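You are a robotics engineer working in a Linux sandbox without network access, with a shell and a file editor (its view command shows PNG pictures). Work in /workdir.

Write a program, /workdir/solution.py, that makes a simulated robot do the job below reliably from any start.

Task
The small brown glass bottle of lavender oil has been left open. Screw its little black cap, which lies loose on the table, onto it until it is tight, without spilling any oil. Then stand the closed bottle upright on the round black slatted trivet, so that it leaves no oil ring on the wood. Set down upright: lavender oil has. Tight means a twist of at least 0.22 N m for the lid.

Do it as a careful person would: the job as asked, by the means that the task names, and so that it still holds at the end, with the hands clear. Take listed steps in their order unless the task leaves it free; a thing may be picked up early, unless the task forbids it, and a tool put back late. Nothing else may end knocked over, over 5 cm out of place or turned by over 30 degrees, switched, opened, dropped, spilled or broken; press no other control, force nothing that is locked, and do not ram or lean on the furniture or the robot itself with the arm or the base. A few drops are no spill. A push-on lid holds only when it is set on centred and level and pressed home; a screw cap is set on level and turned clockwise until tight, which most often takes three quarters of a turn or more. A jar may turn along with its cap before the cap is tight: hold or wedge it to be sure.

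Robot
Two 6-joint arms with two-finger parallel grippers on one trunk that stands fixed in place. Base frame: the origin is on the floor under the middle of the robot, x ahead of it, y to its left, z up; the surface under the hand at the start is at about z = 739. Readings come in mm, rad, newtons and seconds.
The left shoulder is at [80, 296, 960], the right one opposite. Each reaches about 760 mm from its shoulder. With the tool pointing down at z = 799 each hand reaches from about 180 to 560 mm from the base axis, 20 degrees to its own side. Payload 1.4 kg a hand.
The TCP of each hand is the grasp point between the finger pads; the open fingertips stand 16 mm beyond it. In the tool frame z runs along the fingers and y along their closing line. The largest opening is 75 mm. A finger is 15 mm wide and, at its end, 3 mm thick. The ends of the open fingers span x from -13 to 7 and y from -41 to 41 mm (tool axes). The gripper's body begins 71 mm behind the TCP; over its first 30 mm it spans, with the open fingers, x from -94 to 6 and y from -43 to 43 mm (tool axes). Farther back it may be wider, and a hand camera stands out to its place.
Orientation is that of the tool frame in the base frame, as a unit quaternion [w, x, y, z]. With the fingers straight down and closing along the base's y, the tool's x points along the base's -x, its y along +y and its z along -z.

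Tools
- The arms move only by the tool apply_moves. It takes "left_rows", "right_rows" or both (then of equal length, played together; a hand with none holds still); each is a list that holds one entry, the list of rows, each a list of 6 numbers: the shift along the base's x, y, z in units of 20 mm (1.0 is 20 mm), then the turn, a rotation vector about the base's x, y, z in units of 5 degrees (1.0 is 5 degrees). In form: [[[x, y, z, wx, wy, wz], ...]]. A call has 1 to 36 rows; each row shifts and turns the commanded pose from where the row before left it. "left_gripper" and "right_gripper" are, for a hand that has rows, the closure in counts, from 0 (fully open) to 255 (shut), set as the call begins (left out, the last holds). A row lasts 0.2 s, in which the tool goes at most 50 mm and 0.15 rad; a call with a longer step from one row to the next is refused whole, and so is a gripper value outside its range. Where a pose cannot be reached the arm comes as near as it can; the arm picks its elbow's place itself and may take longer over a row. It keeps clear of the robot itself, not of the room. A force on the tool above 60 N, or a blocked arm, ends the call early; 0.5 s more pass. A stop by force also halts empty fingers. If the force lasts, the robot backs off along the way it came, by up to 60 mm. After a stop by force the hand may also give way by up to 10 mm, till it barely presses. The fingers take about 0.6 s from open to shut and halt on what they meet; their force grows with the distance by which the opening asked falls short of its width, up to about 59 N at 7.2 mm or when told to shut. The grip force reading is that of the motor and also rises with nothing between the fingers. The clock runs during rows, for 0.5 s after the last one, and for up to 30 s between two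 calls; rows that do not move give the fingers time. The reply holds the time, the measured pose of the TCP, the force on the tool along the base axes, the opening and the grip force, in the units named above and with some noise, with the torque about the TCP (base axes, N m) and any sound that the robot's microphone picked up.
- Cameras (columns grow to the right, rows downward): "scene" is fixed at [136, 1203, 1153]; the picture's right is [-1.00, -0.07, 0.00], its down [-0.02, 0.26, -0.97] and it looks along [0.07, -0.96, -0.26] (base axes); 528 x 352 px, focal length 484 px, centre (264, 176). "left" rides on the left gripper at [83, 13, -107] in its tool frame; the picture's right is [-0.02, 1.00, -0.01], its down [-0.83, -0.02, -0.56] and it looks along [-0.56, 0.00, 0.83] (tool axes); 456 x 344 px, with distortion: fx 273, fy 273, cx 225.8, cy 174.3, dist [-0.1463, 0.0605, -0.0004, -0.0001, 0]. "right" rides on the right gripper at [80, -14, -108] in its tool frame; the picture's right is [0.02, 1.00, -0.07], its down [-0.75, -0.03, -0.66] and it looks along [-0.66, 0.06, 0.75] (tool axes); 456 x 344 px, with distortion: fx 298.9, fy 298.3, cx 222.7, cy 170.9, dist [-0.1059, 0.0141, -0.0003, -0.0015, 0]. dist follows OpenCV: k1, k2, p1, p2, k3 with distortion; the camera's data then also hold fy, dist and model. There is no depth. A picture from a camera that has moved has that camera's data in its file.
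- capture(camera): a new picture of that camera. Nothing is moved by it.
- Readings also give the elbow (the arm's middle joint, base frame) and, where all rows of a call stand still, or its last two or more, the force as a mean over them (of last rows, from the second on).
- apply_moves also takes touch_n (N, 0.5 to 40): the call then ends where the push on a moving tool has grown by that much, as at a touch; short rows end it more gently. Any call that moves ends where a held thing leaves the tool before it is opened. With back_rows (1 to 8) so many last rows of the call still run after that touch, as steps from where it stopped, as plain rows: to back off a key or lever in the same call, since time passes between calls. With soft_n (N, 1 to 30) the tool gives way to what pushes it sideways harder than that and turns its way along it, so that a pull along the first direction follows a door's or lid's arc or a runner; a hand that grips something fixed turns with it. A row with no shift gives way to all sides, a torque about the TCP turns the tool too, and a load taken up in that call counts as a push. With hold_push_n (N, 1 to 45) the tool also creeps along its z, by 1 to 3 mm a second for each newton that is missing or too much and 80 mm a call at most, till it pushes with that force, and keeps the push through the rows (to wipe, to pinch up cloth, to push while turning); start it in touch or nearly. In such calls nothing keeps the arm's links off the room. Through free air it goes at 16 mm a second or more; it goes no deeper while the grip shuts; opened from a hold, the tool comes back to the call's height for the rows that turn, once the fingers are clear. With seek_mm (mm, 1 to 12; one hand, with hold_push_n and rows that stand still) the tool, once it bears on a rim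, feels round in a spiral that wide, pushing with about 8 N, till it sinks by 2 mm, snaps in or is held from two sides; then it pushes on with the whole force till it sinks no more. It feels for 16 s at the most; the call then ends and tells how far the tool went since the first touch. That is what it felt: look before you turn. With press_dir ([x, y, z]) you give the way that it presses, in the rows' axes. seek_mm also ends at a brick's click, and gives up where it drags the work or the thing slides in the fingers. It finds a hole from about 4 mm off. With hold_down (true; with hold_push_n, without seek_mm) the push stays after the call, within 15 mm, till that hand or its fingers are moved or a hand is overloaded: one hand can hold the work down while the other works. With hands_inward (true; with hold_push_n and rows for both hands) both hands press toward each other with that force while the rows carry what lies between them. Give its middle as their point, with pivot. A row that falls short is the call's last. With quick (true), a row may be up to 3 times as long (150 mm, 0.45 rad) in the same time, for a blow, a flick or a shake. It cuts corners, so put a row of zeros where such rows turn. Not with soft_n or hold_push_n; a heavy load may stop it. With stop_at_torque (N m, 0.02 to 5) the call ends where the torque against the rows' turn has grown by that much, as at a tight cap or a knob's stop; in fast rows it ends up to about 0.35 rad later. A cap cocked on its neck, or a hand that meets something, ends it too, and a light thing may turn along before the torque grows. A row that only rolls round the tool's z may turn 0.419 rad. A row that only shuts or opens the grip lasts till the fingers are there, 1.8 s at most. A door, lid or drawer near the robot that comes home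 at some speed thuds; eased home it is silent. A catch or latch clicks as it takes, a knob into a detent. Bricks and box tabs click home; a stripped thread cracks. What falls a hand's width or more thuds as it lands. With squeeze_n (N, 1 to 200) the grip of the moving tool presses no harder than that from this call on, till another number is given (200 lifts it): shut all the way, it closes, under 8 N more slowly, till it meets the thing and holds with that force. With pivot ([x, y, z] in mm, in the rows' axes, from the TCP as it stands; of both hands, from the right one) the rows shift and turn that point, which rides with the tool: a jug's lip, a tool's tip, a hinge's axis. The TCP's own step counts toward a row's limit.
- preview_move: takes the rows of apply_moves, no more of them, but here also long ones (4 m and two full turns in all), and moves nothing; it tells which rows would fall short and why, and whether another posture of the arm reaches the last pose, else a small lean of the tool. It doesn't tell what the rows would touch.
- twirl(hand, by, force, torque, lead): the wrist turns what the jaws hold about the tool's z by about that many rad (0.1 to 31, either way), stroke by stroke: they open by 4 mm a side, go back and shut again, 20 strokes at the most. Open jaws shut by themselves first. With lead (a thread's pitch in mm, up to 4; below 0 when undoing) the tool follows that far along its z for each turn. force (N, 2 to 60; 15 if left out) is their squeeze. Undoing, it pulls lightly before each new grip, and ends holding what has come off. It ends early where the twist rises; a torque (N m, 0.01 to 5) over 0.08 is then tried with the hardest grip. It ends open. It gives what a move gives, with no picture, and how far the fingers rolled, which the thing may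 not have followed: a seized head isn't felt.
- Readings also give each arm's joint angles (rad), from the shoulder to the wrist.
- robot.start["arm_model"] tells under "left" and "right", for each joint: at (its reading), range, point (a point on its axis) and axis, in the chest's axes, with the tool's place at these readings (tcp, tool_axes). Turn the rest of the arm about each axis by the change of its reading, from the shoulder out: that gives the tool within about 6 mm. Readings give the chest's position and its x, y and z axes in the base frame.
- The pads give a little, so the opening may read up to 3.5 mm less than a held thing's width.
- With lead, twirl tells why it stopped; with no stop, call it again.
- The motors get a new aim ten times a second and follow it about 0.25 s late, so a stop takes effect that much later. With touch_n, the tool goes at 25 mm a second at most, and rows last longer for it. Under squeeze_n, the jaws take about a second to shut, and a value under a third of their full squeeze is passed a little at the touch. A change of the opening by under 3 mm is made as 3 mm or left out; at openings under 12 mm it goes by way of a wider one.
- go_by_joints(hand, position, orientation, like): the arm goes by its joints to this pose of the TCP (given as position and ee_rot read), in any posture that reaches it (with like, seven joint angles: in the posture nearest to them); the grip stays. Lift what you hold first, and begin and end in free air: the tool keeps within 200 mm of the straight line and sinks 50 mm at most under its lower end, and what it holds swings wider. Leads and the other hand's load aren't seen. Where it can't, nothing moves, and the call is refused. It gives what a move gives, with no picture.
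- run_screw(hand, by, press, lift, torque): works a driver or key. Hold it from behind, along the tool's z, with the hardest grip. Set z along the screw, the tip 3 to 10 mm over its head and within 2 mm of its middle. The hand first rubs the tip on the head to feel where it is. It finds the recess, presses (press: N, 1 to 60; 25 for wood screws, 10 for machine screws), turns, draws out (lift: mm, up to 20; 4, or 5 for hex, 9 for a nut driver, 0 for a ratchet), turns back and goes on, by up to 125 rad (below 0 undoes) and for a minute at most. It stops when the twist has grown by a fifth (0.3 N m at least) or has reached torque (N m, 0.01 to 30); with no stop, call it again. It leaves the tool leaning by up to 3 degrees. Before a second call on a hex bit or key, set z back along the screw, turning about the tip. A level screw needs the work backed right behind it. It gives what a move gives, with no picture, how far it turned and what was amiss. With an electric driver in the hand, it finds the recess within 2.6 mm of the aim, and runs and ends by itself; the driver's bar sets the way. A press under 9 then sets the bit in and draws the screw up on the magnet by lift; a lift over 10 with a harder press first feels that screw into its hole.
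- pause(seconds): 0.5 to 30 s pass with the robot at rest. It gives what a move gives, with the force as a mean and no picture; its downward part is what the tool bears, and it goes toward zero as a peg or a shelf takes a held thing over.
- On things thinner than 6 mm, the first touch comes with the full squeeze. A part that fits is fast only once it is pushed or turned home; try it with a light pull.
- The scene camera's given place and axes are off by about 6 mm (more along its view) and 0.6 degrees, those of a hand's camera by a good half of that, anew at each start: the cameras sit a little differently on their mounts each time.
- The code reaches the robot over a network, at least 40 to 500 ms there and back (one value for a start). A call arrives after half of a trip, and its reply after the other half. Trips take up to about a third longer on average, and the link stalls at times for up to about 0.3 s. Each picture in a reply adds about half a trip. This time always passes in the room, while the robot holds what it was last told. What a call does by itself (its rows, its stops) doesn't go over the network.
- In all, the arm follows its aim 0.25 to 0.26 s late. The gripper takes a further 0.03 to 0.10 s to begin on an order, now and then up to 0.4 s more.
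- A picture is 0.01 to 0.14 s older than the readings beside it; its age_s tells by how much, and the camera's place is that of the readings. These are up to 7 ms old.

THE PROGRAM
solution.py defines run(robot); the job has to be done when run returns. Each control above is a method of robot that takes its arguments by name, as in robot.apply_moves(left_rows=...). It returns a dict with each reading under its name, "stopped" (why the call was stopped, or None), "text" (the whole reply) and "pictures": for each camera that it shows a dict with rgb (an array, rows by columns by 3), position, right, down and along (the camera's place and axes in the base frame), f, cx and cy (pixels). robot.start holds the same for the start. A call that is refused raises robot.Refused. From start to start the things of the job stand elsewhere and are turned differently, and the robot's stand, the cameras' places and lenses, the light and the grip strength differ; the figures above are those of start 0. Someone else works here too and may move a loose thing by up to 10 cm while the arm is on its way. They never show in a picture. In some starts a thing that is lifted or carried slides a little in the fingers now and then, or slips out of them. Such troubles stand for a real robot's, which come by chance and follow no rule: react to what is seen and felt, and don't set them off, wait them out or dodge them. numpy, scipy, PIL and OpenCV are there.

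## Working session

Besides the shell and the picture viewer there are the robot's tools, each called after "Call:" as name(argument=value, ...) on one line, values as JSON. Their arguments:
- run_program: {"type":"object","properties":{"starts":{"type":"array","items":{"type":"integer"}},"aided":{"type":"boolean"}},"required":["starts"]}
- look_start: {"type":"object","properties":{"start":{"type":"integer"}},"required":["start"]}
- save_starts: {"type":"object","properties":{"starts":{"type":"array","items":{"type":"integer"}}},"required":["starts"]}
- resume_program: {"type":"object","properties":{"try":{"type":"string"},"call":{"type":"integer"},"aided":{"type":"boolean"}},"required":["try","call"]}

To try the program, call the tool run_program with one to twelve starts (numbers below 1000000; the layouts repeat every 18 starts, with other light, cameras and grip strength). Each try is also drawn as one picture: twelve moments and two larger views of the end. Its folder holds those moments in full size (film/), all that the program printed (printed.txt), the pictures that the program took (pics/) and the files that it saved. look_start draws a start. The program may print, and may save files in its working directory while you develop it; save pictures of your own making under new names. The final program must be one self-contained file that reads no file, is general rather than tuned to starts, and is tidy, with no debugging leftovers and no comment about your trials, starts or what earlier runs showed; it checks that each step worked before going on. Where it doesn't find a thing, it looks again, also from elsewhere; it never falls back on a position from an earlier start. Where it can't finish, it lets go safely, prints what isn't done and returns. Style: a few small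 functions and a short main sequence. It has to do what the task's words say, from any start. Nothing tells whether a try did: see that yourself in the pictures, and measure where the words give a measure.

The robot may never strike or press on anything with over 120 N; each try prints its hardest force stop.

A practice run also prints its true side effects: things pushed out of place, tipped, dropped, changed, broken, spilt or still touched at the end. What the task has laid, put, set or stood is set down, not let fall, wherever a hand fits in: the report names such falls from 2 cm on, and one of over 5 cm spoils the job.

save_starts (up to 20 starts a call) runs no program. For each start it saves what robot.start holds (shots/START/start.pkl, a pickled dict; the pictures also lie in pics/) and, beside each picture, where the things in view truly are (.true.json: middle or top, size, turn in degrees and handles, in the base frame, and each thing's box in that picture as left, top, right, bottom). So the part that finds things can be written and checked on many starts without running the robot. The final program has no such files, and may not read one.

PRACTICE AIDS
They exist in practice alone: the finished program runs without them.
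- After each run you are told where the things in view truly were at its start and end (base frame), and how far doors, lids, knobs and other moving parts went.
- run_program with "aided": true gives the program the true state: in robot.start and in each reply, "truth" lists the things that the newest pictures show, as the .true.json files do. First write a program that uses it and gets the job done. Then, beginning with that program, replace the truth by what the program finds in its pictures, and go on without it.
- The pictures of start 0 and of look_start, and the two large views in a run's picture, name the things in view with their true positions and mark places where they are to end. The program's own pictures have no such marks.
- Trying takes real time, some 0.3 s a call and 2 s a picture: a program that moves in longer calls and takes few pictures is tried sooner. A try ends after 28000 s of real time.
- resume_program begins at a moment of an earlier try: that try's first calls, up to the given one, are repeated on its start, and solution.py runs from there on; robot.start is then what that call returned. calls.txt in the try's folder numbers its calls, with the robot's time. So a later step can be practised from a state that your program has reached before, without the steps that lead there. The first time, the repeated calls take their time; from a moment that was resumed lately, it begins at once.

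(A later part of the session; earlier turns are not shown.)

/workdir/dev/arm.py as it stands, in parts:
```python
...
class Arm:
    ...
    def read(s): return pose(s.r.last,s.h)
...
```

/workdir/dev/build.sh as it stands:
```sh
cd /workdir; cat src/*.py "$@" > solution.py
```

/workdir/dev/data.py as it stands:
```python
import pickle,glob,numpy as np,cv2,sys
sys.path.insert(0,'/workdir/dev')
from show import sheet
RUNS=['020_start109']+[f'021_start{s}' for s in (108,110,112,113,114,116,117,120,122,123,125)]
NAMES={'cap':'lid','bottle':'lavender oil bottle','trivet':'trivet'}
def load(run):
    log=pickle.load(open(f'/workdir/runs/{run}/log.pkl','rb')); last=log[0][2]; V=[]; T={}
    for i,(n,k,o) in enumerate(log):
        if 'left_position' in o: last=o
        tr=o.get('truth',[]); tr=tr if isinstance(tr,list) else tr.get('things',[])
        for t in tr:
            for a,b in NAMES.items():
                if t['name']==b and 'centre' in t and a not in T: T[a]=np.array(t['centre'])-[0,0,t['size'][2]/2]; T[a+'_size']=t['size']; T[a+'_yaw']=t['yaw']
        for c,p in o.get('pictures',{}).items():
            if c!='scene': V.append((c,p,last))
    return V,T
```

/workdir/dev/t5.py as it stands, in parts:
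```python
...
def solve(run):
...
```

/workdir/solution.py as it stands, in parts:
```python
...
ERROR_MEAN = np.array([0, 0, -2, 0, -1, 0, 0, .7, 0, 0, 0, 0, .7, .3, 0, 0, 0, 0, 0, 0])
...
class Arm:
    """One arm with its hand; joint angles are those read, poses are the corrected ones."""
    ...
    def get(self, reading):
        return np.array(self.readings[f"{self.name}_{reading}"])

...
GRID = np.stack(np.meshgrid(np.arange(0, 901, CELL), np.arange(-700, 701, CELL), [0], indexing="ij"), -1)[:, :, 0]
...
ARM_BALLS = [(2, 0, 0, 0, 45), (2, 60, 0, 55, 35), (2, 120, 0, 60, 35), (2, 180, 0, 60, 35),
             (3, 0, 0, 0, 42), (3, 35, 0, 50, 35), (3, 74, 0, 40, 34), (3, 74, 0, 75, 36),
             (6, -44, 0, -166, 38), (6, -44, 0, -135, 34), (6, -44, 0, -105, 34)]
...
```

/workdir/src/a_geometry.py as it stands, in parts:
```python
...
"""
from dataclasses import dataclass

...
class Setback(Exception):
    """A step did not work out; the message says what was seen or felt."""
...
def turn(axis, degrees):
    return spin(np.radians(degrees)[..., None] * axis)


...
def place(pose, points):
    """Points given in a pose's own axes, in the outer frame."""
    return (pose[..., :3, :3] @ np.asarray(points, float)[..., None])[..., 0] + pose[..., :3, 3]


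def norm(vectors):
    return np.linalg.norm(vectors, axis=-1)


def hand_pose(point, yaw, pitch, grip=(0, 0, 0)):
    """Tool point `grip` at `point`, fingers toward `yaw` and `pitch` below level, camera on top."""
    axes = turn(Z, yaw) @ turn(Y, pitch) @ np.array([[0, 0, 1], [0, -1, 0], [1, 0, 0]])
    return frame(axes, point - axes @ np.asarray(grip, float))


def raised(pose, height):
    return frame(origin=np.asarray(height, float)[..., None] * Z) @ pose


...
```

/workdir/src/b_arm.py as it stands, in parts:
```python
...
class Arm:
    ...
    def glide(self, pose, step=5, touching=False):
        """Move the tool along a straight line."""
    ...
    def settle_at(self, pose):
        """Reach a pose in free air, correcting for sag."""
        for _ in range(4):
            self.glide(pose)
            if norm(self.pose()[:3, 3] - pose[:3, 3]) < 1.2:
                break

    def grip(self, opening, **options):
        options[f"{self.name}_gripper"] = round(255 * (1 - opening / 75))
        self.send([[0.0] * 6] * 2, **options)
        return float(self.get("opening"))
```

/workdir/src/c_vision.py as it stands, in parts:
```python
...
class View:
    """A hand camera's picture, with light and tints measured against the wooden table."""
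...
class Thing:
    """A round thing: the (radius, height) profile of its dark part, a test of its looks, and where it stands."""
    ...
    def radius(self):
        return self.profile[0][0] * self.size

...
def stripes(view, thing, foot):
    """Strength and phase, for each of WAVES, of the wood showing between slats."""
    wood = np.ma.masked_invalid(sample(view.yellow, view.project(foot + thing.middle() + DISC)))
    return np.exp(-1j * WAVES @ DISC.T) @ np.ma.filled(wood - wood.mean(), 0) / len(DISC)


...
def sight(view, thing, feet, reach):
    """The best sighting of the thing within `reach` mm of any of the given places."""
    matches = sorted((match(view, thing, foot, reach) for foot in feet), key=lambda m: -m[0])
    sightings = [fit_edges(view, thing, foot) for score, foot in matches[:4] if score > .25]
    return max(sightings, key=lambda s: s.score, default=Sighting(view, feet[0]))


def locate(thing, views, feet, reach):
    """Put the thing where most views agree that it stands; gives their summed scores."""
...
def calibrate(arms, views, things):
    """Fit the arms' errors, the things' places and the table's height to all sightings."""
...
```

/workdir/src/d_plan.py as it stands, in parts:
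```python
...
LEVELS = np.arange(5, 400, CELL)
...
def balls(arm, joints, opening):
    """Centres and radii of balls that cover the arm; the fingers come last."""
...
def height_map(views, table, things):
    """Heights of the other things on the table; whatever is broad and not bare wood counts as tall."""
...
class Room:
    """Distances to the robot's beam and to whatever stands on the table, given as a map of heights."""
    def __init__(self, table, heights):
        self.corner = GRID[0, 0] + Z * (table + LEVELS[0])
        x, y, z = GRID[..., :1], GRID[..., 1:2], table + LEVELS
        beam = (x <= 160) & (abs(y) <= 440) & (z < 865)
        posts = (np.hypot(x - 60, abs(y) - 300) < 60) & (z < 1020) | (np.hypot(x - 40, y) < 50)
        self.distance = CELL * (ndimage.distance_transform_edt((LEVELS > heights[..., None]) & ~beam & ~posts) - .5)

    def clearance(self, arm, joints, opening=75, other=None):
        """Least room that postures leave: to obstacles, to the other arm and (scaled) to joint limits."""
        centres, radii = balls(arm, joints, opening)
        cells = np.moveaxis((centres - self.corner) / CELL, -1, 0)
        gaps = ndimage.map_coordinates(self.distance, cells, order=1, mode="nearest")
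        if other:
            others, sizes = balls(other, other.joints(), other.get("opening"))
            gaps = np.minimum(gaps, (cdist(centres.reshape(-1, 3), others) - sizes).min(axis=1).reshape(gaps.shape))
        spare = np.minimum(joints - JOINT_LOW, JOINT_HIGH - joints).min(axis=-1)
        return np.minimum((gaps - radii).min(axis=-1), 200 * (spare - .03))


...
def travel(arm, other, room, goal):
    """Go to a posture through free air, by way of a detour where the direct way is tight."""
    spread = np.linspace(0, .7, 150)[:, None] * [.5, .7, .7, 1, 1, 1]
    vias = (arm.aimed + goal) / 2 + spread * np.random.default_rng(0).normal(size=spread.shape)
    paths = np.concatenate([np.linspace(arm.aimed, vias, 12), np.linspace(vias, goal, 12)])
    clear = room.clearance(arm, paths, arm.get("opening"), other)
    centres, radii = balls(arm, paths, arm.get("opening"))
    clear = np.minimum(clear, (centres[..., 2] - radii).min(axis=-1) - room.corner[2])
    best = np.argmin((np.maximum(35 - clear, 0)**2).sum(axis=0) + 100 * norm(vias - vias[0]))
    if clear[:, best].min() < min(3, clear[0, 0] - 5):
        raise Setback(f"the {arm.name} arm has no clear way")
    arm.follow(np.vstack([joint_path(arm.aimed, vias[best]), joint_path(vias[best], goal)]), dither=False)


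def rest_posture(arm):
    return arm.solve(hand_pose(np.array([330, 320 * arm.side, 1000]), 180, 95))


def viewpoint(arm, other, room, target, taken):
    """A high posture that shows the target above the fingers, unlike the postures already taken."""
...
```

```bash
cd /workdir && cat > src/e_scene.py <<'E'


# ---------------------------------------------------------------- looking around

SEARCH_SPOTS = ([(340, 250), (500, 100), (280, 20)], [(620, 300), (650, 0), (260, 380)])


class Scene:
    """The robot's arms, and what their cameras have shown."""

    def __init__(self, robot):
        readings = dict(robot.start)
        self.robot, self.arms = robot, [Arm(robot, readings, name) for name in ("left", "right")]
        self.views = [View(arm, robot.start["pictures"][arm.name]) for arm in self.arms]
        self.table, self.heights, self.things = TABLE, TALL, []
        self.cap = self.bottle = self.trivet = None
        self.tight = False

    def other(self, arm):
        return self.arms[arm is self.arms[0]]

    def room(self, without=None):
        heights = self.heights
        for thing in self.things:
            covered = (norm((GRID - thing.foot)[..., :2]) < thing.radius() + 3) & (thing is not without)
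            heights = np.maximum(heights, covered * (thing.foot[2] - self.table + thing.profile[-1][1]))
        return Room(self.table, heights)

    def capture(self, arm):
        self.views.append(View(arm, self.robot.capture(camera=arm.name)["pictures"][arm.name]))
        return self.views[-1]


def look_from_above(scene, targets_of):
    """Each hand in turn takes a picture of each of its targets."""
    room = Room(TABLE, TALL)
    for arm in scene.arms:
        other = scene.other(arm)
        travel(other, arm, room, rest_posture(other))
        for x, y in targets_of(arm):
            taken = [view.joints for view in scene.views if view.arm is arm]
            goal = viewpoint(arm, other, room, np.array([x, y, TABLE]), taken)
            if goal is not None:
                travel(arm, other, room, goal)
                scene.capture(arm)
    travel(arm, other, room, rest_posture(arm))


def find_things(scene):
    """Search all pictures for the trivet, and for the bottle with its cap on it or beside it."""
    feet = [np.array([x, y, TABLE]) for x in range(200, 761, 80) for y in range(-480, 481, 80)]
    cap = Thing("cap", ((11.2, 0), (11.2, 17.5)), black_on_top, .8)
    opened = Thing("bottle", ((15.6, 38), (15.6, 47), (13.2, 54), (8.8, 77), (8.3, 80)), brown_on_top, .7)
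    capped = Thing("bottle", ((15.6, 38), (15.6, 47), (11.2, 84)), black_on_top, .7)
    scene.trivet = Thing("trivet", ((90, 12), (90, 16)), slatted, .4)
    support = {thing: locate(thing, scene.views, feet, 45) for thing in (cap, opened, capped, scene.trivet)}
    scene.cap, scene.bottle = (cap, opened) if support[opened] > support[capped] else (None, capped)
    scene.things = [thing for thing in (scene.cap, scene.bottle, scene.trivet) if thing and thing.sightings]
    return [thing.name for thing in (scene.cap, scene.bottle, scene.trivet) if thing and not thing.sightings]


def survey(scene):
    """Find the things, and learn from their sightings how far the arms' readings are off."""
    for spots in SEARCH_SPOTS:
        look_from_above(scene, lambda arm: np.multiply(spots, [1, arm.side]))
        missing = find_things(scene)
        if not missing:
            break
    else:
        raise Setback(f"the {' and the '.join(missing)} can't be seen standing on the table")
    look_from_above(scene, lambda arm: [thing.foot[:2] for thing in scene.things + scene.things[:2]])
    for reach in (45, 5):
        for thing in scene.things:
            if not locate(thing, scene.views, [thing.foot], reach):
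                raise Setback(f"the sightings of the {thing.name} don't agree")
        calibrate(scene.arms, scene.views, scene.things)
    scene.table = scene.trivet.foot[2]
    scene.heights = height_map(scene.views, scene.table, scene.things)
E
cat > src/f_grasps.py <<'E'


# ---------------------------------------------------------------- choosing grasps

TIP = np.array([-7.5, 0, 16.5])  # the fingers' outermost corner, in the tool's axes
YAWS = np.arange(0, 360, 10)
HOVER = 80
RIM = 80
STROKE = 50
HOOK_TILT = 15
CARRY_HEIGHT = 32
ROOMY = 20


@dataclass
class Grasp:
    """Fingertips on a thing's axis at `height`, the hand `pitch` below level; `width` is what they meet."""
    pitch: float
    height: float
    opening: float
    width: tuple

    def pose(self, foot, yaw, lift=0):
        return raised(hand_pose(foot, yaw, self.pitch, TIP), self.height + np.asarray(lift))

    def ease(self, arm, room, foot, yaws=YAWS, lifts=(0, 40, HOVER)):
        """The room that the arm has for this grasp, for each yaw."""
        poses = self.pose(foot, yaws[..., None], lifts)
        return np.minimum(room.clearance(arm, arm.solve(poses), self.opening).min(axis=-1), 2 * ROOMY)


BODY = Grasp(44, 27, 75, (27, 35))
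LID = Grasp(60, 3, 48, (20, 26))
TOPS = [Grasp(pitch, 68, 55, (14, 26)) for pitch in (60, 75, 45)]


def best_station(scene, holder, foot):
    """Yaws for holding the bottle at `foot`, picking the cap and beginning a stroke, after the room they leave."""
    capper, room = scene.other(holder), scene.room(without=scene.bottle)
    hold = BODY.ease(holder, room, foot)
    work = LID.ease(capper, room, foot, YAWS[:, None] - np.linspace(0, STROKE, 6), RIM + np.array([-25, 0, 50]))
    hook = replace(LID, pitch=LID.pitch - HOOK_TILT).ease(capper, room, foot, lifts=(RIM - 12, RIM + 25))
    one, sizes = balls(holder, holder.solve(BODY.pose(foot, YAWS)), 0)
    two, _ = balls(capper, capper.solve(LID.pose(foot, YAWS, RIM)), 0)
    links = len(ARM_BALLS)
    apart = (norm(one[:, None, :links, None] - two[:, None, :links]) - sizes[:links] - sizes[:links, None]).min(axis=(2, 3))
    apart = np.minimum(apart, 100 - abs((YAWS - YAWS[:, None]) % 360 - 180))
    apart = np.min([np.roll(apart, k, axis=1) for k in range(STROKE // 10 + 1)], axis=0)
    terms = np.broadcast_arrays(hold[:, None], work.min(axis=1), hook, np.minimum(apart, 2 * ROOMY))
    score = np.min(terms, axis=0) + np.mean(terms, axis=0) / 100
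    i, k = np.unravel_index(score.argmax(), score.shape)
    return score[i, k], YAWS[i], YAWS[k], np.array(terms)[:, i, k]
E
sed -i 's/from dataclasses import dataclass/from dataclasses import dataclass, replace/' src/a_geometry.py
cd dev && cat > t8.py <<'E'
from t5 import *
ALL=pickle.load(open('/tmp/all.pkl','rb'))
def mk(run):
    A,views,TH,T,tz=ALL[run]; S=Scene.__new__(Scene); S.arms=[A['left'],A['right']]; S.views=views; S.table=tz; S.things=list(TH.values()); S.cap,S.bottle,S.trivet=S.things
    S.heights=height_map(views,tz,S.things); return S
if __name__=='__main__':
  for run in ALL:
    S=mk(run); t0=time.time()
    print(int(run[9:])%18,S.cap.foot[:2].round(),S.bottle.foot[:2].round(),S.trivet.foot[:2].round())
    for a in S.arms:
        sc,hy,cy,te=best_station(S,a,S.bottle.foot); e=LID.ease(S.other(a),S.room(S.cap),S.cap.foot); rb=S.room(S.bottle)
        print('   hold',a.name[0],f'{sc:.0f}',hy,cy,te.round(),'pick',e.max().round(),YAWS[e.argmax()],'top',[(int(g.ease(a,rb,S.bottle.foot).max()),int(g.ease(a,rb,S.trivet.foot+Z*18).max())) for g in TOPS])
  print(time.time()-t0)
E
python3 t8.py
```

```text
Traceback (most recent call last):
  File "/workdir/dev/t8.py", line 8, in <module>
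    S=mk(run); t0=time.time()
  File "/workdir/dev/t8.py", line 4, in mk
    A,views,TH,T,tz=ALL[run]; S=Scene.__new__(Scene); S.arms=[A['left'],A['right']]; S.views=views; S.table=tz; S.things=list(TH.values()); S.cap,S.bottle,S.trivet=S.things
                                ^^^^^
NameError: name 'Scene' is not defined
```

```bash
cd /workdir/dev && sed -i 's/\[abcd\]\*/*/' t5.py && python3 t8.py
```

```text
1 [200. -81.] [ 450. -173.] [308. 231.]
   hold l -40 40 330 [-40. -31.   0. -10.] pick 22.0 180 top [(-40, 40), (-40, 40), (-32, 40)]
   hold r -46 320 260 [ 23. -46. -34. -21.] pick 22.0 180 top [(29, -4), (22, -41), (31, -14)]
0 [ 222. -111.] [384.  47.] [305. 317.]
   hold l -60 260 0 [ 35. -60. -22. -30.] pick 38.0 190 top [(40, 40), (40, 40), (40, 40)]
   hold r -12 130 60 [ -2. -11.  18. -12.] pick 36.0 190 top [(40, -41), (38, -41), (40, -41)]
2 [ 216. -107.] [ 337. -105.] [248. 133.]
   hold l -10 30 320 [ -9.   5.  40. -10.] pick 22.0 230 top [(36, 40), (40, 40), (18, 40)]
   hold r -47 80 260 [-39. -47. -36.  40.] pick 21.0 230 top [(40, 40), (40, 40), (40, 40)]
4 [ 217. -160.] [ 272. -173.] [269. 110.]
   hold l -11 230 160 [ 16.  -6. -11. -10.] pick 4.0 270 top [(40, 40), (26, 40), (40, 40)]
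   hold r -55 70 250 [  9. -48. -55.  40.] pick -13.0 200 top [(38, 40), (40, 40), (23, 40)]
5 [ 251. -118.] [ 302. -110.] [244. 264.]
   hold l 1 240 150 [18.  1. 10. 10.] pick 1.0 290 top [(40, 35), (40, 40), (40, 17)]
   hold r -48 80 260 [ -1. -41. -48.  40.] pick -6.0 200 top [(40, -23), (40, -41), (30, 6)]
6 [ 211. -142.] [ 417. -176.] [258.  77.]
   hold l -30 10 320 [ 17. -26.  40. -30.] pick 30.0 190 top [(-9, 40), (-42, 40), (-13, 40)]
   hold r -49 320 260 [ 40. -43. -48. -20.] pick 26.0 200 top [(40, 40), (34, 40), (40, 35)]
8 [ 230. -135.] [ 271. -190.] [269. 159.]
   hold l -21 220 340 [ 17. -20. -21. -10.] pick 25.0 260 top [(40, 40), (7, 40), (40, 40)]
   hold r -52 70 250 [ -1. -50. -52.  40.] pick 16.0 230 top [(40, 29), (40, 17), (22, 38)]
9 [216. -55.] [448. -82.] [253. 314.]
   hold l -30 30 340 [-28. -24. -15. -30.] pick 40.0 180 top [(0, 40), (-2, 40), (-3, 40)]
   hold r -53 330 270 [ 29. -53. -45. -20.] pick 32.0 200 top [(40, -41), (40, -41), (40, -41)]
12 [ 218. -101.] [ 462. -102.] [272. 128.]
   hold l -37 20 330 [ -6. -37.  32. -30.] pick 35.0 190 top [(-4, 40), (-40, 40), (-7, 40)]
   hold r -51 330 270 [ 32. -48. -51. -20.] pick 32.0 200 top [(40, 40), (35, 40), (40, 35)]
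14 [271. -22.] [491. -92.] [433. 214.]
   hold l -56 50 340 [-47. -56. -33. -10.] pick 40.0 120 top [(-19, 40), (-41, 40), (-15, 40)]
   hold r -49 320 270 [ 34. -48. -36. -30.] pick 40.0 200 top [(40, -41), (15, -41), (40, -41)]
15 [ 231. -109.] [ 246. -172.] [293. 215.]
   hold l -30 240 190 [-10. -20.  -4. -30.] pick 27.0 250 top [(40, 40), (29, 40), (40, 40)]
   hold r -57 80 250 [  9. -49. -57.  40.] pick 19.0 230 top [(32, 1), (40, -42), (16, 40)]
17 [685.  24.] [589.  81.] [ 576. -340.]
   hold l -46 40 340 [ 34. -46. -40. -45.] pick -40.0 80 top [(-10, -42), (-42, -42), (33, -42)]
   hold r -54 300 70 [-43. -52. -54.   0.] pick -42.0 30 top [(-39, 40), (-39, 33), (-39, 40)]
0.21371102333068848
```

```bash
cd /workdir/dev && cat > t9.py <<'E'
from t8 import *
S=mk('021_start108'); L,R=S.arms; room=S.room(S.bottle); foot=S.bottle.foot
np.set_printoptions(linewidth=250)
print(YAWS)
print(BODY.ease(L,room,foot).astype(int))
print(LID.ease(R,room,foot,lifts=(55,80,130)).astype(int))
one, sizes = balls(L, L.solve(BODY.pose(foot, YAWS)), 0)
two, _ = balls(R, R.solve(LID.pose(foot, YAWS, RIM)), 0)
print(one.shape,two.shape,one[27,:11],two[10,:11])
E
python3 t9.py
```

```text
Traceback (most recent call last):
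  File "/workdir/dev/t9.py", line 1, in <module>
    from t8 import *
  File "/workdir/dev/t8.py", line 2, in <module>
    ALL=pickle.load(open('/tmp/all.pkl','rb'))
AttributeError: Can't get attribute 'Arm' on <module '__main__' from '/workdir/dev/t9.py'>
```

```bash
cd /workdir/dev && sed -i '1i from t5 import *' t9.py && python3 t9.py
```

```text
[  0  10  20  30  40  50  60  70  80  90 100 110 120 130 140 150 160 170 180 190 200 210 220 230 240 250 260 270 280 290 300 310 320 330 340 350]
[ -56   -5   33   40   40   40   15  -33 -101 -111 -118 -124 -127 -130 -131 -130 -128 -125 -120 -113 -103  -44  -38  -16    0   16   34   13  -38  -87 -132 -174 -214 -190 -148 -104]
[ -18  -61 -103 -144 -185 -219 -178 -137  -95  -52  -10    6  -13  -29  -46  -71  -83  -92 -100 -106 -111 -114 -115 -115 -114 -111 -107 -101  -93  -84  -73  -60   15   40   40   23]
(36, 34, 3) (36, 34, 3) [[ 252.7  244.3 1159. ]
 [ 317.1  224.4 1113.5]
 [ 335.2  218.9 1056.3]
 [ 348.6  214.9  998. ]
 [ 363.1  210.5  934.8]
 [ 418.6  193.4  916. ]
 [ 420.4  192.9  875.8]
 [ 452.3  183.   886. ]
 [ 383.9  204.   863.8]
 [ 383.9  181.7  842.2]
 [ 383.8  160.1  821.4]] [[ 208.5 -196.9 1161.6]
 [ 277.2 -153.4 1158.4]
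 [ 316.3 -128.9 1119.7]
 [ 352.5 -106.4 1077.4]
 [ 391.6  -82.  1031.7]
 [ 439.3  -51.9 1008.3]
 [ 438.3  -52.9  968. ]
 [ 467.2  -34.6  975.6]
 [ 405.3  -73.6  959.1]
 [ 402.6  -58.4  932.2]
 [ 400.   -43.6  906.2]]
```

```bash
cd /workdir/dev && cat > t9.py <<'E'
from t5 import *
from t8 import *
S=mk('021_start110'); L,R=S.arms
for a in S.arms: a.error=ERROR_MEAN
S.things=[]; S.heights=S.heights*0; room=S.room(); 
np.set_printoptions(linewidth=250)
def station(holder,foot,B,C,stroke,tilt):
    capper=S.other(holder)
    hold=B.ease(holder,room,foot)
    work=C.ease(capper,room,foot,lifts=(60,80,100)); 
    one,sizes=balls(holder,holder.solve(B.pose(foot,YAWS)),31); two,_=balls(capper,capper.solve(C.pose(foot,YAWS,66)),34)
    g=(cdist(one.reshape(-1,3),two.reshape(-1,3)).reshape(36,34,36,34)-sizes-sizes[:,None,None]); g[:,20:,:,20:]=99
    apart=g.min(axis=(1,3))+12
    t=np.minimum(np.minimum(apart,work),hold[:,None]); t=np.min([np.roll(t,k,axis=1) for k in range(stroke//10+1)],axis=0)
    i,k=np.unravel_index(t.argmax(),t.shape); return t[i,k],YAWS[i],YAWS[k]
for B in (BODY,Grasp(36,40,75,0)):
 for cp in (60,70,80,90,105):
  print('hold',B.pitch,'cap',cp,'y',list(range(-200,101,50)))
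  for x in (250,300,350,400,450,500):
    print('  ',x,' | '.join('%3d %s %3d %3d'%(lambda r:(r[0][0],r[1],r[0][1],r[0][2]))(max((station(h,np.array([x,y,S.table]),B,replace(LID,pitch=cp),40,0),h.name[0]) for h in S.arms)) for y in range(-200,1,50)))
E
python3 t9.py
```

```text
hold 44 cap 60 y [-200, -150, -100, -50, 0, 50, 100]
   250  27 l 230 150 |  27 l 230 150 |  27 l 230 150 |  27 l 240 160 |  27 r 110 230
   300  27 l 230 150 |  27 l 230 150 |  27 l 240 160 |  27 l 240 160 |  27 l 230 150
   350  18 l 240 110 |  27 l 230 150 |  27 l 230 150 |  27 l 230 150 |  21 r 110 250
   400  -3 l   0 110 |  23 l 240 130 |  23 l 240 130 |  19 l  20 140 |   9 r 100 260
   450 -24 l   0 100 |  20 l 250 120 |   7 l  20 130 |   4 l  20 130 | -18 l  20 130
   500 -42 r  60  40 |  -9 l  10 110 | -11 l  20 330 | -42 r  80  50 | -42 r  90  60
hold 44 cap 70 y [-200, -150, -100, -50, 0, 50, 100]
   250  24 l 220 140 |  24 l 210 130 |  24 l 220 140 |  24 l 230 150 |  24 l 240 160
   300  24 l 230 150 |  24 l 220 140 |  24 l 220 140 |  24 r 120 240 |  24 r 130 250
   350  18 l 240 140 |  24 l 230 150 |  24 l 230 150 |  24 l 230 150 |  24 l 230 150
   400  -3 l   0 110 |  23 l 240 150 |  23 l 240 150 |  21 l 240 150 |  18 l 230 140
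   450 -24 l   0 110 |  16 l 250 130 |  16 l 250 130 |  12 l 240 130 |  -9 r  90 270
   500 -42 r  60  40 |  -9 l  10 120 |   3 l  20 120 | -19 l  20 120 | -42 r  90  60
hold 44 cap 80 y [-200, -150, -100, -50, 0, 50, 100]
   250  17 l 220 120 |  13 l 230 140 |  17 r  90 230 |  13 l 240 150 |  13 l 250 160
   300  17 l 230 130 |  17 l 230 130 |  17 l 240 140 |  17 r 100 240 |  14 l 250 150
   350  17 l 240 140 |  17 l 230 130 |  17 l 240 140 |  17 r 100 240 |  17 r 110 250
   400  -3 l   0 110 |  17 l 240 140 |  17 l 240 140 |  17 l 240 140 |  17 r 110 250
   450 -24 l   0 110 |  17 l 250 150 |  17 l 250 150 |  17 l 240 140 |   2 r 320  60
   500 -42 r  60  40 |  -9 l  10 120 |   3 l  20 320 | -25 l  20 120 | -42 r  90  60
hold 44 cap 90 y [-200, -150, -100, -50, 0, 50, 100]
   250   5 l 230 130 |   7 r  80 230 |   5 r  90 230 |   2 r 100 230 |   2 l 250 160
   300   5 l 230 130 |   5 l 240 140 |   5 l 240 140 |   7 r 300  90 |   2 l 250 160
   350   7 l 240 130 |   7 l 240 130 |   7 l 250 140 |   7 r 330 120 |   7 l 260 150
   400  -3 l   0 130 |   7 l  10 260 |   7 l  10 260 |   7 l  10 260 |   7 r 340 130
   450 -24 l   0 110 |   7 l  10 260 |   7 l  20 270 |   7 l 260 150 |   7 l 260 150
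   500 -42 r  60  50 |  -9 l  10 130 |   4 l 260 130 |  -5 l  20 330 | -42 r  90  60
hold 44 cap 105 y [-200, -150, -100, -50, 0, 50, 100]
   250  -6 l 230 140 |  -6 r  80 220 |  -4 r 290 100 |  -6 l 250 160 |  -7 r 110 230
   300  -5 l 240 130 |  -4 r 310 130 |  -4 r 290 110 |  -4 r 300 120 |  -4 r 310 130
   350  -5 l 240 130 |  -4 l  20 240 |  -4 r 290 110 |  -4 r 300 120 |  -4 l  50 270
   400  -6 l   0 260 |  -5 l 250 130 |  -4 r 290 110 |  -4 r 300 120 |  -4 l  50 270
   450 -24 l   0 120 |  -5 l 250 130 |  -5 l  20 260 |  -4 r 310 130 |  -4 l  40 260
   500 -42 r  60  50 |  -9 l  10 140 |  -4 l 260 130 |  -5 l  20 260 |  -4 l  40 260
hold 36 cap 60 y [-200, -150, -100, -50, 0, 50, 100]
   250  35 l 220 130 |  35 l 230 140 |  35 l 230 140 |  35 l 240 150 |  35 r 120 240
   300  35 l 230 140 |  35 l 230 140 |  35 l 240 150 |  35 l 240 150 |  35 l 240 150
   350  13 l 240 110 |  35 l 230 140 |  35 l 230 140 |  35 l 230 140 |  21 r 110 250
   400 -11 l   0 110 |  31 l 240 130 |  31 l 240 130 |  19 l  20 140 |   9 r 100 260
   450 -34 l   0 100 |  15 l 250 120 |   7 l  20 130 |   4 l  20 130 | -18 l  20 130
   500 -42 r  60  40 | -15 l  10 110 | -11 l  20 330 | -42 r  80  50 | -42 r  90  60
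hold 36 cap 70 y [-200, -150, -100, -50, 0, 50, 100]
   250  31 l 220 140 |  31 l 220 140 |  31 l 230 150 |  31 l 230 150 |  31 l 240 160
   300  31 l 230 150 |  31 l 230 150 |  31 l 220 140 |  31 r 120 240 |  31 l 240 160
   350  13 l 240 130 |  31 l 230 150 |  31 l 230 150 |  31 l 230 150 |  31 l 230 150
   400 -11 l   0 110 |  27 l 240 150 |  27 l 240 150 |  21 l 240 140 |  18 r 120 260
   450 -34 l   0 100 |  12 l 250 140 |  19 l  20 320 |  12 l  20 130 |  -9 r 100 270
   500 -42 r  60  40 | -15 l  10 110 |   3 l  20 120 | -19 l  20 120 | -42 r  90  60
hold 36 cap 80 y [-200, -150, -100, -50, 0, 50, 100]
   250  24 l 220 130 |  24 l 230 140 |  24 r 100 230 |  24 r 100 230 |  24 l 250 160
   300  24 l 230 140 |  24 l 220 130 |  24 l 230 140 |  24 r 110 240 |  24 l 250 160
   350  13 l 240 130 |  24 l 230 140 |  24 l 230 140 |  24 r 110 240 |  24 r 120 250
   400 -11 l   0 110 |  24 l 240 150 |  24 l 240 150 |  24 l 240 150 |  24 r 120 250
   450 -34 l   0 110 |  15 l 250 150 |  21 l 250 150 |  16 l  30 320 |   2 r 320  60
   500 -42 r  60  40 | -15 l  10 120 |   5 l  20 320 | -25 l  20 120 | -42 r  90  60
hold 36 cap 90 y [-200, -150, -100, -50, 0, 50, 100]
   250  17 l 230 130 |  15 r  90 220 |  17 r  90 230 |  15 r 100 230 |  15 l 240 170
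   300  17 l 230 130 |  15 l 230 140 |  17 r  90 230 |  17 r 100 240 |  15 r 110 240
   350  13 l 240 130 |  17 l 240 140 |  17 l 240 140 |  17 r 100 240 |  17 r 320 100
   400 -11 l   0 120 |  17 l 240 140 |  17 l 240 140 |  17 r 100 240 |  17 r 110 250
   450 -34 l   0 110 |  15 l 250 150 |  17 l 250 150 |  17 l 250 150 |  14 l  40 330
   500 -42 r  60  50 | -15 l  10 120 |  14 l  20 300 |  -5 l  20 330 | -42 r  90  60
hold 36 cap 105 y [-200, -150, -100, -50, 0, 50, 100]
   250  12 l 230 140 |  12 r  80 210 |  12 r  90 220 |  11 r 100 220 |  11 r 110 230
   300  12 l 230 140 |  12 l 240 150 |  12 r  90 230 |  12 l 250 160 |  11 r 110 230
   350  12 l 240 140 |  12 l 240 140 |  12 r 300  80 |  12 r 100 240 |  12 l 260 160
   400 -11 l   0 120 |  12 l 240 140 |  12 l 250 150 |  12 l 250 150 |  12 l 260 160
   450 -34 l   0 120 |  12 l 250 150 |  12 l 250 150 |  12 l 250 150 |  12 r 100 240
   500 -42 r  60  50 | -15 l  10 130 |  12 l  20 280 |  12 l  30 290 |   7 r 100 190
```

```bash
cd /workdir && python3 - <<'E'
s=open('src/f_grasps.py').read()
s=s[:s.index('@dataclass\nclass Grasp')]+'''@dataclass
class Grasp:
    """Fingertips on a thing's axis at `height`, the hand `pitch` below level; `width` is what they meet."""
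    pitch: float
    height: float
    opening: float
    width: tuple
    arm: Arm = None
    yaw: float = 0

    def pose(self, foot, lift=0):
        return raised(hand_pose(foot, self.yaw, self.pitch, TIP), self.height + lift)

    def posture(self, foot, lift=0):
        return self.arm.solve(self.pose(foot, lift))

    def ease(self, room, foot, lifts=(0, 40, HOVER)):
        return room.clearance(self.arm, np.array([self.posture(foot, lift) for lift in lifts]), self.opening).min(axis=0)


BODY = Grasp(40, 32, 75, (27, 35))
LID = Grasp(70, 3, 48, (20, 26))
TOP = Grasp(70, 68, 55, (14, 26))


def weakest(*margins):
    """The least of several margins, as far as they matter, with their mean to break ties."""
    margins = np.minimum(np.broadcast_arrays(*margins), 2 * ROOMY)
    return np.minimum(margins.min(axis=0), ROOMY) + margins.mean(axis=0) / 20


def hand_gaps(hold, work):
    """Gaps between two sets of postures, each given as balls."""
    (one, sizes), (two, radii) = hold, work
    spans = cdist(one.reshape(-1, 3), two.reshape(-1, 3)).reshape(one.shape[:2] + two.shape[:2])
    return ((spans - radii).min(axis=3) - sizes[:, None]).min(axis=1)


def plan_station(scene, foot):
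    """How best to hold the bottle at `foot`, to pick the cap and to begin a stroke: (room left, three grasps)."""
    room, plans = scene.room(scene.trivet, scene.cap), []
    for holder, capper in (scene.arms, scene.arms[::-1]):
        hold, work = replace(BODY, arm=holder, yaw=YAWS), replace(LID, arm=capper, yaw=YAWS)
        held, sizes = balls(holder, hold.posture(foot), BODY.width[1])
        stroke = weakest(work.ease(room, foot, (RIM - 25, RIM + 25)),
                         hand_gaps((held, sizes), balls(capper, work.posture(foot, RIM - 14), REGRIP)) + 10)
        stroke = np.min([np.roll(stroke, k, axis=1) for k in range(STROKE // 10 + 1)], axis=0)
        hook = replace(work, pitch=LID.pitch - HOOK_TILT).ease(room, foot, (RIM - 12, RIM + 25))
        picks = np.full(stroke.shape, ROOMY)
        if scene.cap:
            bottle = foot + np.outer([15, 40, 65], Z)[None], np.full(3, 18)
            reach = balls(capper, work.posture(scene.cap.foot, np.array([[0], [40], [HOVER]])), LID.opening)
            reach = np.hstack(reach[0]), np.tile(reach[1], 3)
            picks = weakest(work.ease(scene.room(scene.trivet), scene.cap.foot),
                            hand_gaps((held, sizes), reach), hand_gaps(bottle, reach))
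        score = weakest(hold.ease(room, foot)[:, None], picks.max(axis=1)[:, None], stroke, hook)
        i, k = np.unravel_index(score.argmax(), score.shape)
        plans.append((score[i, k], replace(hold, yaw=YAWS[i]), replace(work, yaw=YAWS[picks[i].argmax()]),
                      replace(work, yaw=YAWS[k], opening=REGRIP)))
    return max(plans, key=lambda plan: plan[0])


def plan_carry(scene, goal):
    """How best to carry the bottle by its top to `goal`: (room left, the grasp at either end)."""
    room, plans = scene.room(scene.trivet, scene.cap), []
    feet = np.linspace(scene.bottle.foot, goal, 9)
    for arm in scene.arms:
        x, y, _ = (feet[[0, -1]] - arm.foot[:3, 3]).T
        yaws = np.linspace(*np.degrees(np.arctan2(y, x)), len(feet)) + YAWS[:, None]
        for pitch in (60, 75, 90, 105, 120):
            grasp = replace(TOP, arm=arm, yaw=yaws, pitch=pitch)
            score = weakest(*grasp.ease(room, feet).T) - abs(pitch - 80) / 20
            plans.append((score.max(), *(replace(grasp, yaw=yaw) for yaw in yaws[score.argmax(), [0, -1]])))
    return max(plans, key=lambda plan: plan[0])
'''
s=s.replace("ROOMY = 20\n","ROOMY = 20\nREGRIP = 34\n")
open('src/f_grasps.py','w').write(s)
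s=open('src/e_scene.py').read()
a=s.index('    def room('); b=s.index('    def capture')
s=s[:a]+'''    def room(self, *things):
        """The room with the given things in it, as of the last survey."""
        if things not in self.rooms:
            discs = [(norm((GRID - thing.foot)[..., :2]) < thing.radius() + 3) * thing.profile[-1][1]
                     for thing in things if thing]
            self.rooms[things] = Room(self.table, np.max([self.heights] + discs, axis=0))
        return self.rooms[things]

'''+s[b:]
s=s.replace("self.table, self.heights, self.things = TABLE, TALL, []","self.table, self.heights, self.things, self.rooms = TABLE, TALL, [], {}")
s=s.replace("    scene.table = scene.trivet.foot[2]\n","    scene.table, scene.rooms = scene.trivet.foot[2], {}\n")
open('src/e_scene.py','w').write(s)
E
cd dev && cat > t8.py <<'E'
from t5 import *
ALL=pickle.load(open('/tmp/all.pkl','rb'))
def mk(run):
    A,views,TH,T,tz=ALL[run]; S=Scene.__new__(Scene); S.arms=[A['left'],A['right']]; S.views=views; S.table=tz; S.things=list(TH.values()); S.cap,S.bottle,S.trivet=S.things; S.rooms={}
    S.heights=height_map(views,tz,S.things); return S
def d(p): return f'{p[0]:4.0f} '+p[1].arm.name[0]+f' p{p[1].pitch} '+' '.join(f'{g.yaw:.0f}' for g in p[1:])
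if __name__=='__main__':
  for run in ALL:
    S=mk(run); t0=time.time(); b=S.bottle.foot; T=S.trivet.foot+Z*18
    print(int(run[9:])%18,S.cap.foot[:2].round(),b[:2].round(),T[:2].round(),'in place',d(plan_station(S,b)),'carry',d(plan_carry(S,T)))
    spots=[np.array([x,y,S.table]) for x in range(230,500,40) for y in range(-160,161,40)]
    P=sorted(((plan_station(S,f),f) for f in spots),key=lambda p:-p[0][0]+norm(p[1]-b)/100)
    for p,f in P[:2]:
        c=plan_carry(S,f); S.bottle.foot=f; c2=plan_carry(S,T); S.bottle.foot=b
        print('     ',f[:2],d(p),'| fetch',d(c),'| carry',d(c2))
  print(time.time()-t0)
E
python3 t8.py
```

```text
1 [200. -81.] [ 450. -173.] [308. 231.] in place  -24 l p40 10 230 310 carry    7 r p120 188 235
      [270. -40.]   11 l p40 240 150 160 | fetch    9 r p105 188 221 | carry   22 l p75 202 244
      [230.   0.]   12 l p40 250 150 170 | fetch    9 r p105 188 230 | carry   22 l p75 180 224
0 [ 222. -111.] [384.  47.] [305. 317.] in place    6 r p40 330 210 70 carry   22 l p75 42 84
      [270. -40.]   19 l p40 240 120 160 | fetch   22 l p90 92 72 | carry   22 l p90 82 144
      [230.   0.]   19 l p40 250 120 170 | fetch   21 l p90 252 230 | carry   22 l p75 170 234
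2 [ 216. -107.] [ 337. -105.] [248. 133.] in place    1 l p40 250 130 150 carry   22 l p75 234 248
      [310. -80.]   14 l p40 250 130 150 | fetch   22 l p75 234 233 | carry   22 l p75 223 238
      [ 310. -120.]   13 l p40 240 120 160 | fetch   22 l p75 234 231 | carry   22 l p75 231 248
4 [ 217. -160.] [ 272. -173.] [269. 110.] in place   -1 l p40 220 270 150 carry   22 r p75 101 133
      [ 270. -120.]   17 l p40 230 110 150 | fetch   22 r p75 91 101 | carry   22 l p75 217 238
      [ 310. -160.]   13 l p40 240 120 150 | fetch   22 r p75 101 99 | carry   22 r p75 99 133
5 [ 251. -118.] [ 302. -110.] [244. 264.] in place    1 l p40 220 290 160 carry   22 l p75 230 279
      [310. -80.]   20 l p40 240 100 160 | fetch   22 l p75 230 233 | carry   22 l p75 223 269
      [270. -40.]   20 l p40 240 100 160 | fetch   22 l p75 230 232 | carry   22 l p75 212 259
6 [ 211. -142.] [ 417. -176.] [258.  77.] in place  -27 l p40 0 240 320 carry   21 r p90 189 232
      [350.  40.]   10 l p40 230 220 350 | fetch   22 r p75 309 340 | carry   22 l p75 248 241
      [310.  80.]   10 l p40 220 220 0 | fetch   22 r p75 309 347 | carry   22 l p75 219 211
8 [ 230. -135.] [ 271. -190.] [269. 159.] in place   -2 l p40 230 280 160 carry   21 l p60 223 256
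      [270. -80.]   19 l p40 240 100 160 | fetch   22 r p75 258 276 | carry   22 l p75 219 246
      [230. -80.]   19 l p40 240 100 160 | fetch   22 r p75 168 192 | carry   22 l p75 204 236
9 [216. -55.] [448. -82.] [253. 314.] in place  -14 l p40 20 190 330 carry   14 l p120 85 134
      [270.   0.]   18 l p40 240 130 160 | fetch   21 r p105 209 235 | carry   22 l p75 65 124
      [310. -40.]   16 l p40 250 130 150 | fetch   22 r p75 319 336 | carry   22 l p75 46 104
12 [ 218. -101.] [ 462. -102.] [272. 128.] in place  -21 l p40 20 210 330 carry   21 r p90 316 354
      [ 310. -120.]   10 l p40 240 110 170 | fetch   22 r p75 316 326 | carry   22 l p75 231 251
      [270. -80.]    6 l p40 220 100 160 | fetch   21 r p90 156 176 | carry   22 l p75 219 241
14 [271. -22.] [491. -92.] [433. 214.] in place  -35 l p40 260 120 340 carry   14 l p120 128 157
      [230.  40.]   19 l p40 240 130 170 | fetch   14 r p105 206 243 | carry   22 l p75 213 257
      [ 390. -120.]   15 l p40 20 170 310 | fetch   21 r p60 306 309 | carry   21 l p60 18 57
15 [ 231. -109.] [ 246. -172.] [293. 215.] in place  -10 l p40 220 280 180 carry   22 l p75 222 270
      [310. -80.]   20 l p40 240 100 160 | fetch   22 r p75 154 161 | carry   22 l p75 223 260
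      [270. -40.]   20 l p40 240 110 160 | fetch   22 r p75 154 171 | carry   22 l p75 202 240
17 [685.  24.] [589.  81.] [ 576. -340.] in place  -42 l p40 280 80 330 carry  -40 r p60 336 296
      [430.   0.]  -40 l p40 240 90 350 | fetch   19 l p120 177 161 | carry   13 r p75 109 66
      [390.   0.]  -40 l p40 230 110 140 | fetch   -4 l p120 167 148 | carry  -14 r p60 322 276
5.195479154586792
```

```bash
cd /workdir && python3 - <<'E'
s=open('src/d_plan.py').read()
s=s.replace("        self.corner = GRID[0, 0] + Z * (table + LEVELS[0])\n","        self.heights, self.corner = heights, GRID[0, 0] + Z * (table + LEVELS[0])\n")
s=s.replace('''    def clearance(self''','''    def highest_between(self, start, end):
        near = cdist(GRID.reshape(-1, 3)[:, :2], np.linspace(start, end)[:, :2]).min(axis=1) < 28
        return self.heights.ravel()[near].max()

    def clearance(self''')
s=s.replace("min(3, clear[0, 0] - 5)","min(3, clear[0, 0] - 5, clear[-1, 0] - 5)")
open('src/d_plan.py','w').write(s)
E
cat >> src/f_grasps.py <<'E'


def work_spot(scene):
    """Where both hands have room to work on the bottle; rather where it stands, or a short, low way from there."""
    here, room = scene.bottle.foot, scene.room(scene.trivet, scene.cap)
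    best, spot = plan_station(scene, here)[0] + 8, here
    spots = [np.array([x, y, scene.table]) for x in range(230, 451, 30) for y in range(-150, 151, 30)]
    for there in sorted(spots, key=lambda there: norm(there - here)):
        cost = norm(there - here) / 100 + room.highest_between(here, there) / 3
        if ROOMY - cost > best and not room.highest_between(there, there):
            score = plan_station(scene, there)[0] - cost
            if score > best and plan_carry(scene, there)[0] > 0:
                best, spot = score, there
    return spot
E
cat > src/g_steps.py <<'E'


# ---------------------------------------------------------------- handling

TIGHT = .5  # N m as read; friction in the joints may make up part of it
HOOK_TRIES = [(0, 0), (0, 4), (0, -4), (5, 0), (-5, 0), (5, 4), (5, -4), (-5, 4), (-5, -4)]


def recheck(scene, arm, thing):
    """Make sure from close by that the thing is still there; the sighting sharpens the calibration."""
    seen = sight(scene.capture(arm), thing, [thing.foot], 12)
    note("recheck", scene, arm, thing, seen)
    if seen.score < .6 * thing.sure or norm(seen.foot - thing.foot) > 12:
        raise Setback(f"the {thing.name} isn't where it was")
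    thing.sightings += (seen,)
    calibrate(scene.arms, scene.views, scene.things + scene.landmarks)


def hover(scene, grasp, foot, lift=HOVER):
    travel(grasp.arm, scene.other(grasp.arm), scene.room(*scene.things), grasp.posture(foot, lift))


def park(scene, arm):
    travel(arm, scene.other(arm), scene.room(*scene.things), rest_posture(arm))


def approach(scene, grasp, thing, lifts=(HOVER, 25)):
    grasp.arm.grip(grasp.opening)
    hover(scene, grasp, thing.foot, lifts[0])
    for lift in lifts:
        grasp.arm.settle_at(grasp.pose(thing.foot, lift))
        recheck(scene, grasp.arm, thing)


def squeeze(grasp, name):
    if not grasp.width[0] < grasp.arm.grip(0) < grasp.width[1]:
        raise Setback(f"the {grasp.arm.name} hand didn't get hold of the {name}")


def take(scene, grasp, thing):
    approach(scene, grasp, thing)
    grasp.arm.settle_at(grasp.pose(thing.foot, 6))
    grasp.arm.glide(grasp.pose(thing.foot))
    note("at", scene, grasp.arm, thing)
    squeeze(grasp, thing.name)
    note("took", scene, grasp.arm, thing)


def release(arm, opening=55):
    """Ease off, open the fingers and rise clear."""
    arm.glide(arm.pose())
    arm.grip(opening)
    arm.glide(raised(arm.pose(), HOVER))


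def move_bottle(scene, goal, aim=None):
    """Carry the bottle upright by its top, just clear of what lies on the way, and set it down at `goal`."""
    room_left, first, last = plan_carry(scene, goal)
    note("carry", room_left, first, last, goal)
    if room_left < 0:
        raise Setback("no hand has room to carry the bottle")
    arm, bottle = first.arm, scene.bottle
    lift = scene.room(scene.trivet, scene.cap).highest_between(bottle.foot, goal) + 10
    take(scene, first, bottle)
    legs = 2 + int(norm(goal - bottle.foot) / 80)
    for foot, yaw in zip(np.linspace(bottle.foot, [*goal[:2], bottle.foot[2]], legs), np.linspace(first.yaw, last.yaw, legs)):
        arm.glide(replace(first, yaw=yaw).pose(foot, lift))
        note("leg", scene, arm, bottle)
    goal = aim(scene, arm) if aim else np.append(goal[:2], bottle.foot[2])
    arm.settle_at(last.pose(goal, 8))
    note("over", scene, arm, bottle)
    arm.glide(last.pose(goal, -5), step=2, touching=True)
    note("down", scene, arm, bottle)
    release(arm)
    scene.bottle = replace(bottle, foot=goal, sightings=())
    scene.things[scene.things.index(bottle)] = scene.bottle
    scene.landmarks.append(bottle)
    note("left", scene, arm, scene.bottle)
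    return arm


def hook(work, mouth):
    """Dip the tilted cap's low lip beside the neck, draw it against the neck and level it; true if it sank on."""
    arm, tilted, ahead = work.arm, replace(work, pitch=work.pitch - HOOK_TILT), turn(Z, work.yaw) @ X
    arm.settle_at(tilted.pose(mouth - 5 * ahead, 10))
    note("hook", None, arm, mouth)
    arm.glide(tilted.pose(mouth - 5 * ahead, -10), step=2, touching=True)
    note("hook", None, arm, mouth)
    arm.glide(tilted.pose(mouth + 6 * ahead, -10), step=1, touching=True)
    note("hook", None, arm, mouth)
    arm.glide(work.pose(mouth + 6 * ahead, -12), step=2.4, touching=True)
    arm.glide(work.pose(mouth, -20), step=2, touching=True)
    note("hook", None, arm, mouth)
    return (arm.pose() - work.pose(mouth))[2, 3] < -6.5


def put_cap_on(scene, pick, work):
    arm = pick.arm
    take(scene, pick, scene.cap)
    arm.glide(pick.pose(scene.cap.foot, HOVER))
    hover(scene, work, scene.bottle.foot, RIM + 30)
    for ahead, aside in HOOK_TRIES:
        mouth = scene.bottle.foot + turn(Z, work.yaw) @ [ahead, aside, RIM]
        if hook(work, mouth):
            return
        arm.glide(work.pose(mouth, 15), step=3)
    raise Setback("the cap won't go onto the neck")


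def tighten(work):
    """Turn the cap clockwise, stroke by stroke, until the twist has risen and stays up."""
    arm, twists = work.arm, []
    lip = place(arm.pose(), TIP) - work.height * Z
    for _ in range(16):
        turned = 0
        while turned < STROKE:
            turned = min(turned + (4 if twists and twists[-1] > .18 else 8.5), STROKE)
            arm.glide(replace(work, yaw=work.yaw - turned).pose(lip, -6), touching=True)
            twists.append(arm.get("moment")[2])
            if twists[-1] > TIGHT or len(twists) > 4 and min(twists[-4:]) > .35:
                note("twists", twists)
                return
        note("stroke", None, arm, lip)
        arm.glide(arm.pose())
        arm.grip(REGRIP)
        arm.settle_at(work.pose(lip))
        squeeze(work, "cap")
    note("twists", twists)
    raise Setback("the cap turns without getting tight")


def close_bottle(scene):
    spot = work_spot(scene)
    if spot is not scene.bottle.foot:
        arm = move_bottle(scene, spot)
        recheck(scene, arm, scene.bottle)
        park(scene, arm)
    room_left, hold, pick, work = plan_station(scene, scene.bottle.foot)
    note("station", room_left, hold, pick, work)
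    if room_left < 0:
        raise Setback("the hands have no room to work on the bottle")
    approach(scene, replace(work, opening=75), scene.bottle, (RIM + 50, RIM + 10))
    park(scene, work.arm)
    take(scene, hold, scene.bottle)
    put_cap_on(scene, pick, work)
    tighten(work)
    scene.tight = True
    for arm in (work.arm, hold.arm):
        release(arm)
        park(scene, arm)
    scene.landmarks += [scene.cap, scene.bottle]
    scene.cap, scene.bottle = None, Thing("bottle", ((15.6, 38), (15.6, 47), (11.2, 84)), black_on_top, .7, scene.bottle.foot)
    scene.things = [scene.bottle, scene.trivet]


def gap_between_slats(scene, arm):
    """The place near the trivet's middle where the bottle rests on two slats."""
    recheck(scene, arm, scene.trivet)
    waves = stripes(scene.views[-1], scene.trivet, scene.trivet.foot)
    wave, phase = WAVES[abs(waves).argmax()], np.angle(waves[abs(waves).argmax()])
    return scene.trivet.foot + 18 * Z - phase * wave / (wave @ wave)


def run(robot):
    scene = Scene(robot)
    survey(scene)
    note("survey", scene)
    close_bottle(scene)
    arm = move_bottle(scene, scene.trivet.foot + 18 * Z, gap_between_slats)
    park(scene, arm)
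E
cat > dev/wrap.py <<'E'


# ---- practice wrapper
import pickle, traceback, time
np.set_printoptions(precision=1, suppress=True, linewidth=170)
TRUE = {}
NAMES = {'cap': 'lid', 'bottle': 'lavender oil bottle', 'trivet': 'trivet'}
OUT = []
def say(*a): OUT.append(' '.join(str(x) for x in a))
class Log:
    def __init__(s, robot):
        s.r = robot; s.log = [("start", {}, robot.start)]; s.Refused = robot.Refused; s.start = robot.start
    def __getattr__(s, n):
        def f(**k):
            o = getattr(s.r, n)(**k); s.log.append((n, k, o))
            ex=[l for l in o['text'].split('\n') if not l.startswith(('left_','right_','time','chest','taken','right joints','left joints','stops so far'))]
            if n=='apply_moves' and ex: say('!!',len(s.log)-1,str(ex)[:250])
            for a, b in NAMES.items():
                t = truth(o, b)
                if t: TRUE[a] = dict(t, foot=np.array(t['centre']) - [0, 0, {'cap': 9, 'bottle': 40}.get(a, t['size'][2] / 2)])
            return o
        return f
def truth(o, name):
    for t in o.get("truth", []) if isinstance(o.get("truth"), list) else (o.get("truth") or {}).get("things", []):
        if t["name"] == name and "centre" in t: return t
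def tr(n): return f"{n[0].upper()}{TRUE[n]['foot']} t{TRUE[n].get('tilt')} y{TRUE[n].get('yaw')}" if n in TRUE else ''
def note(tag, *a):
    aided = bool(LOG.start.get('truth')); n = len(LOG.log) - 1
    if tag == 'survey':
        say(n, tag, *[f"{t.name}{t.foot} n{len(t.sightings)}" + (f" e{t.foot - TRUE[t.name]['foot']}" if t.name in TRUE else '') for t in a[0].things])
    elif tag == 'recheck':
        _, arm, t, s = a; say(n, tag, arm.name[0], t.name, f'{s.score:.2f} s{s.size:.2f}', s.foot - t.foot)
    elif tag in ('carry', 'station'):
        say(n, tag, round(a[0]), *[f"{g.arm.name[0]} p{g.pitch} y{g.yaw:.0f}" if isinstance(g, Grasp) else g for g in a[1:]])
    elif tag == 'twists': say(n, tag, ' '.join(f'{100 * x:.0f}' for x in a[0]))
    elif len(a) == 3 and isinstance(a[1], Arm):
        _, arm, t = a
        if aided: LOG.capture(camera=arm.name)
        ref = t.foot if isinstance(t, Thing) else t
        say(n, tag, arm.name[0], place(arm.pose(), TIP) - ref, 'op', arm.get('opening'), 'Fz', arm.get('force')[2], *([tr(t.name)] if isinstance(t, Thing) else [tr('bottle'), tr('cap')]))
    else: say(n, tag, *a)
_run = run
def run(robot):
    global LOG
    LOG = r = Log(robot)
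    try: _run(r)
    except Exception: say(traceback.format_exc()[-900:]); print(traceback.format_exc()[-200:])
    open('notes.txt', 'w').write('\n'.join(OUT) + '\n')
    pickle.dump(r.log, open("log.pkl", "wb"))
E
sed -i 's/        self.tight = False/        self.landmarks, self.tight = [], False/' src/e_scene.py
bash dev/build.sh dev/wrap.py && python3 -c "import solution"
```

```text
(no output)
```

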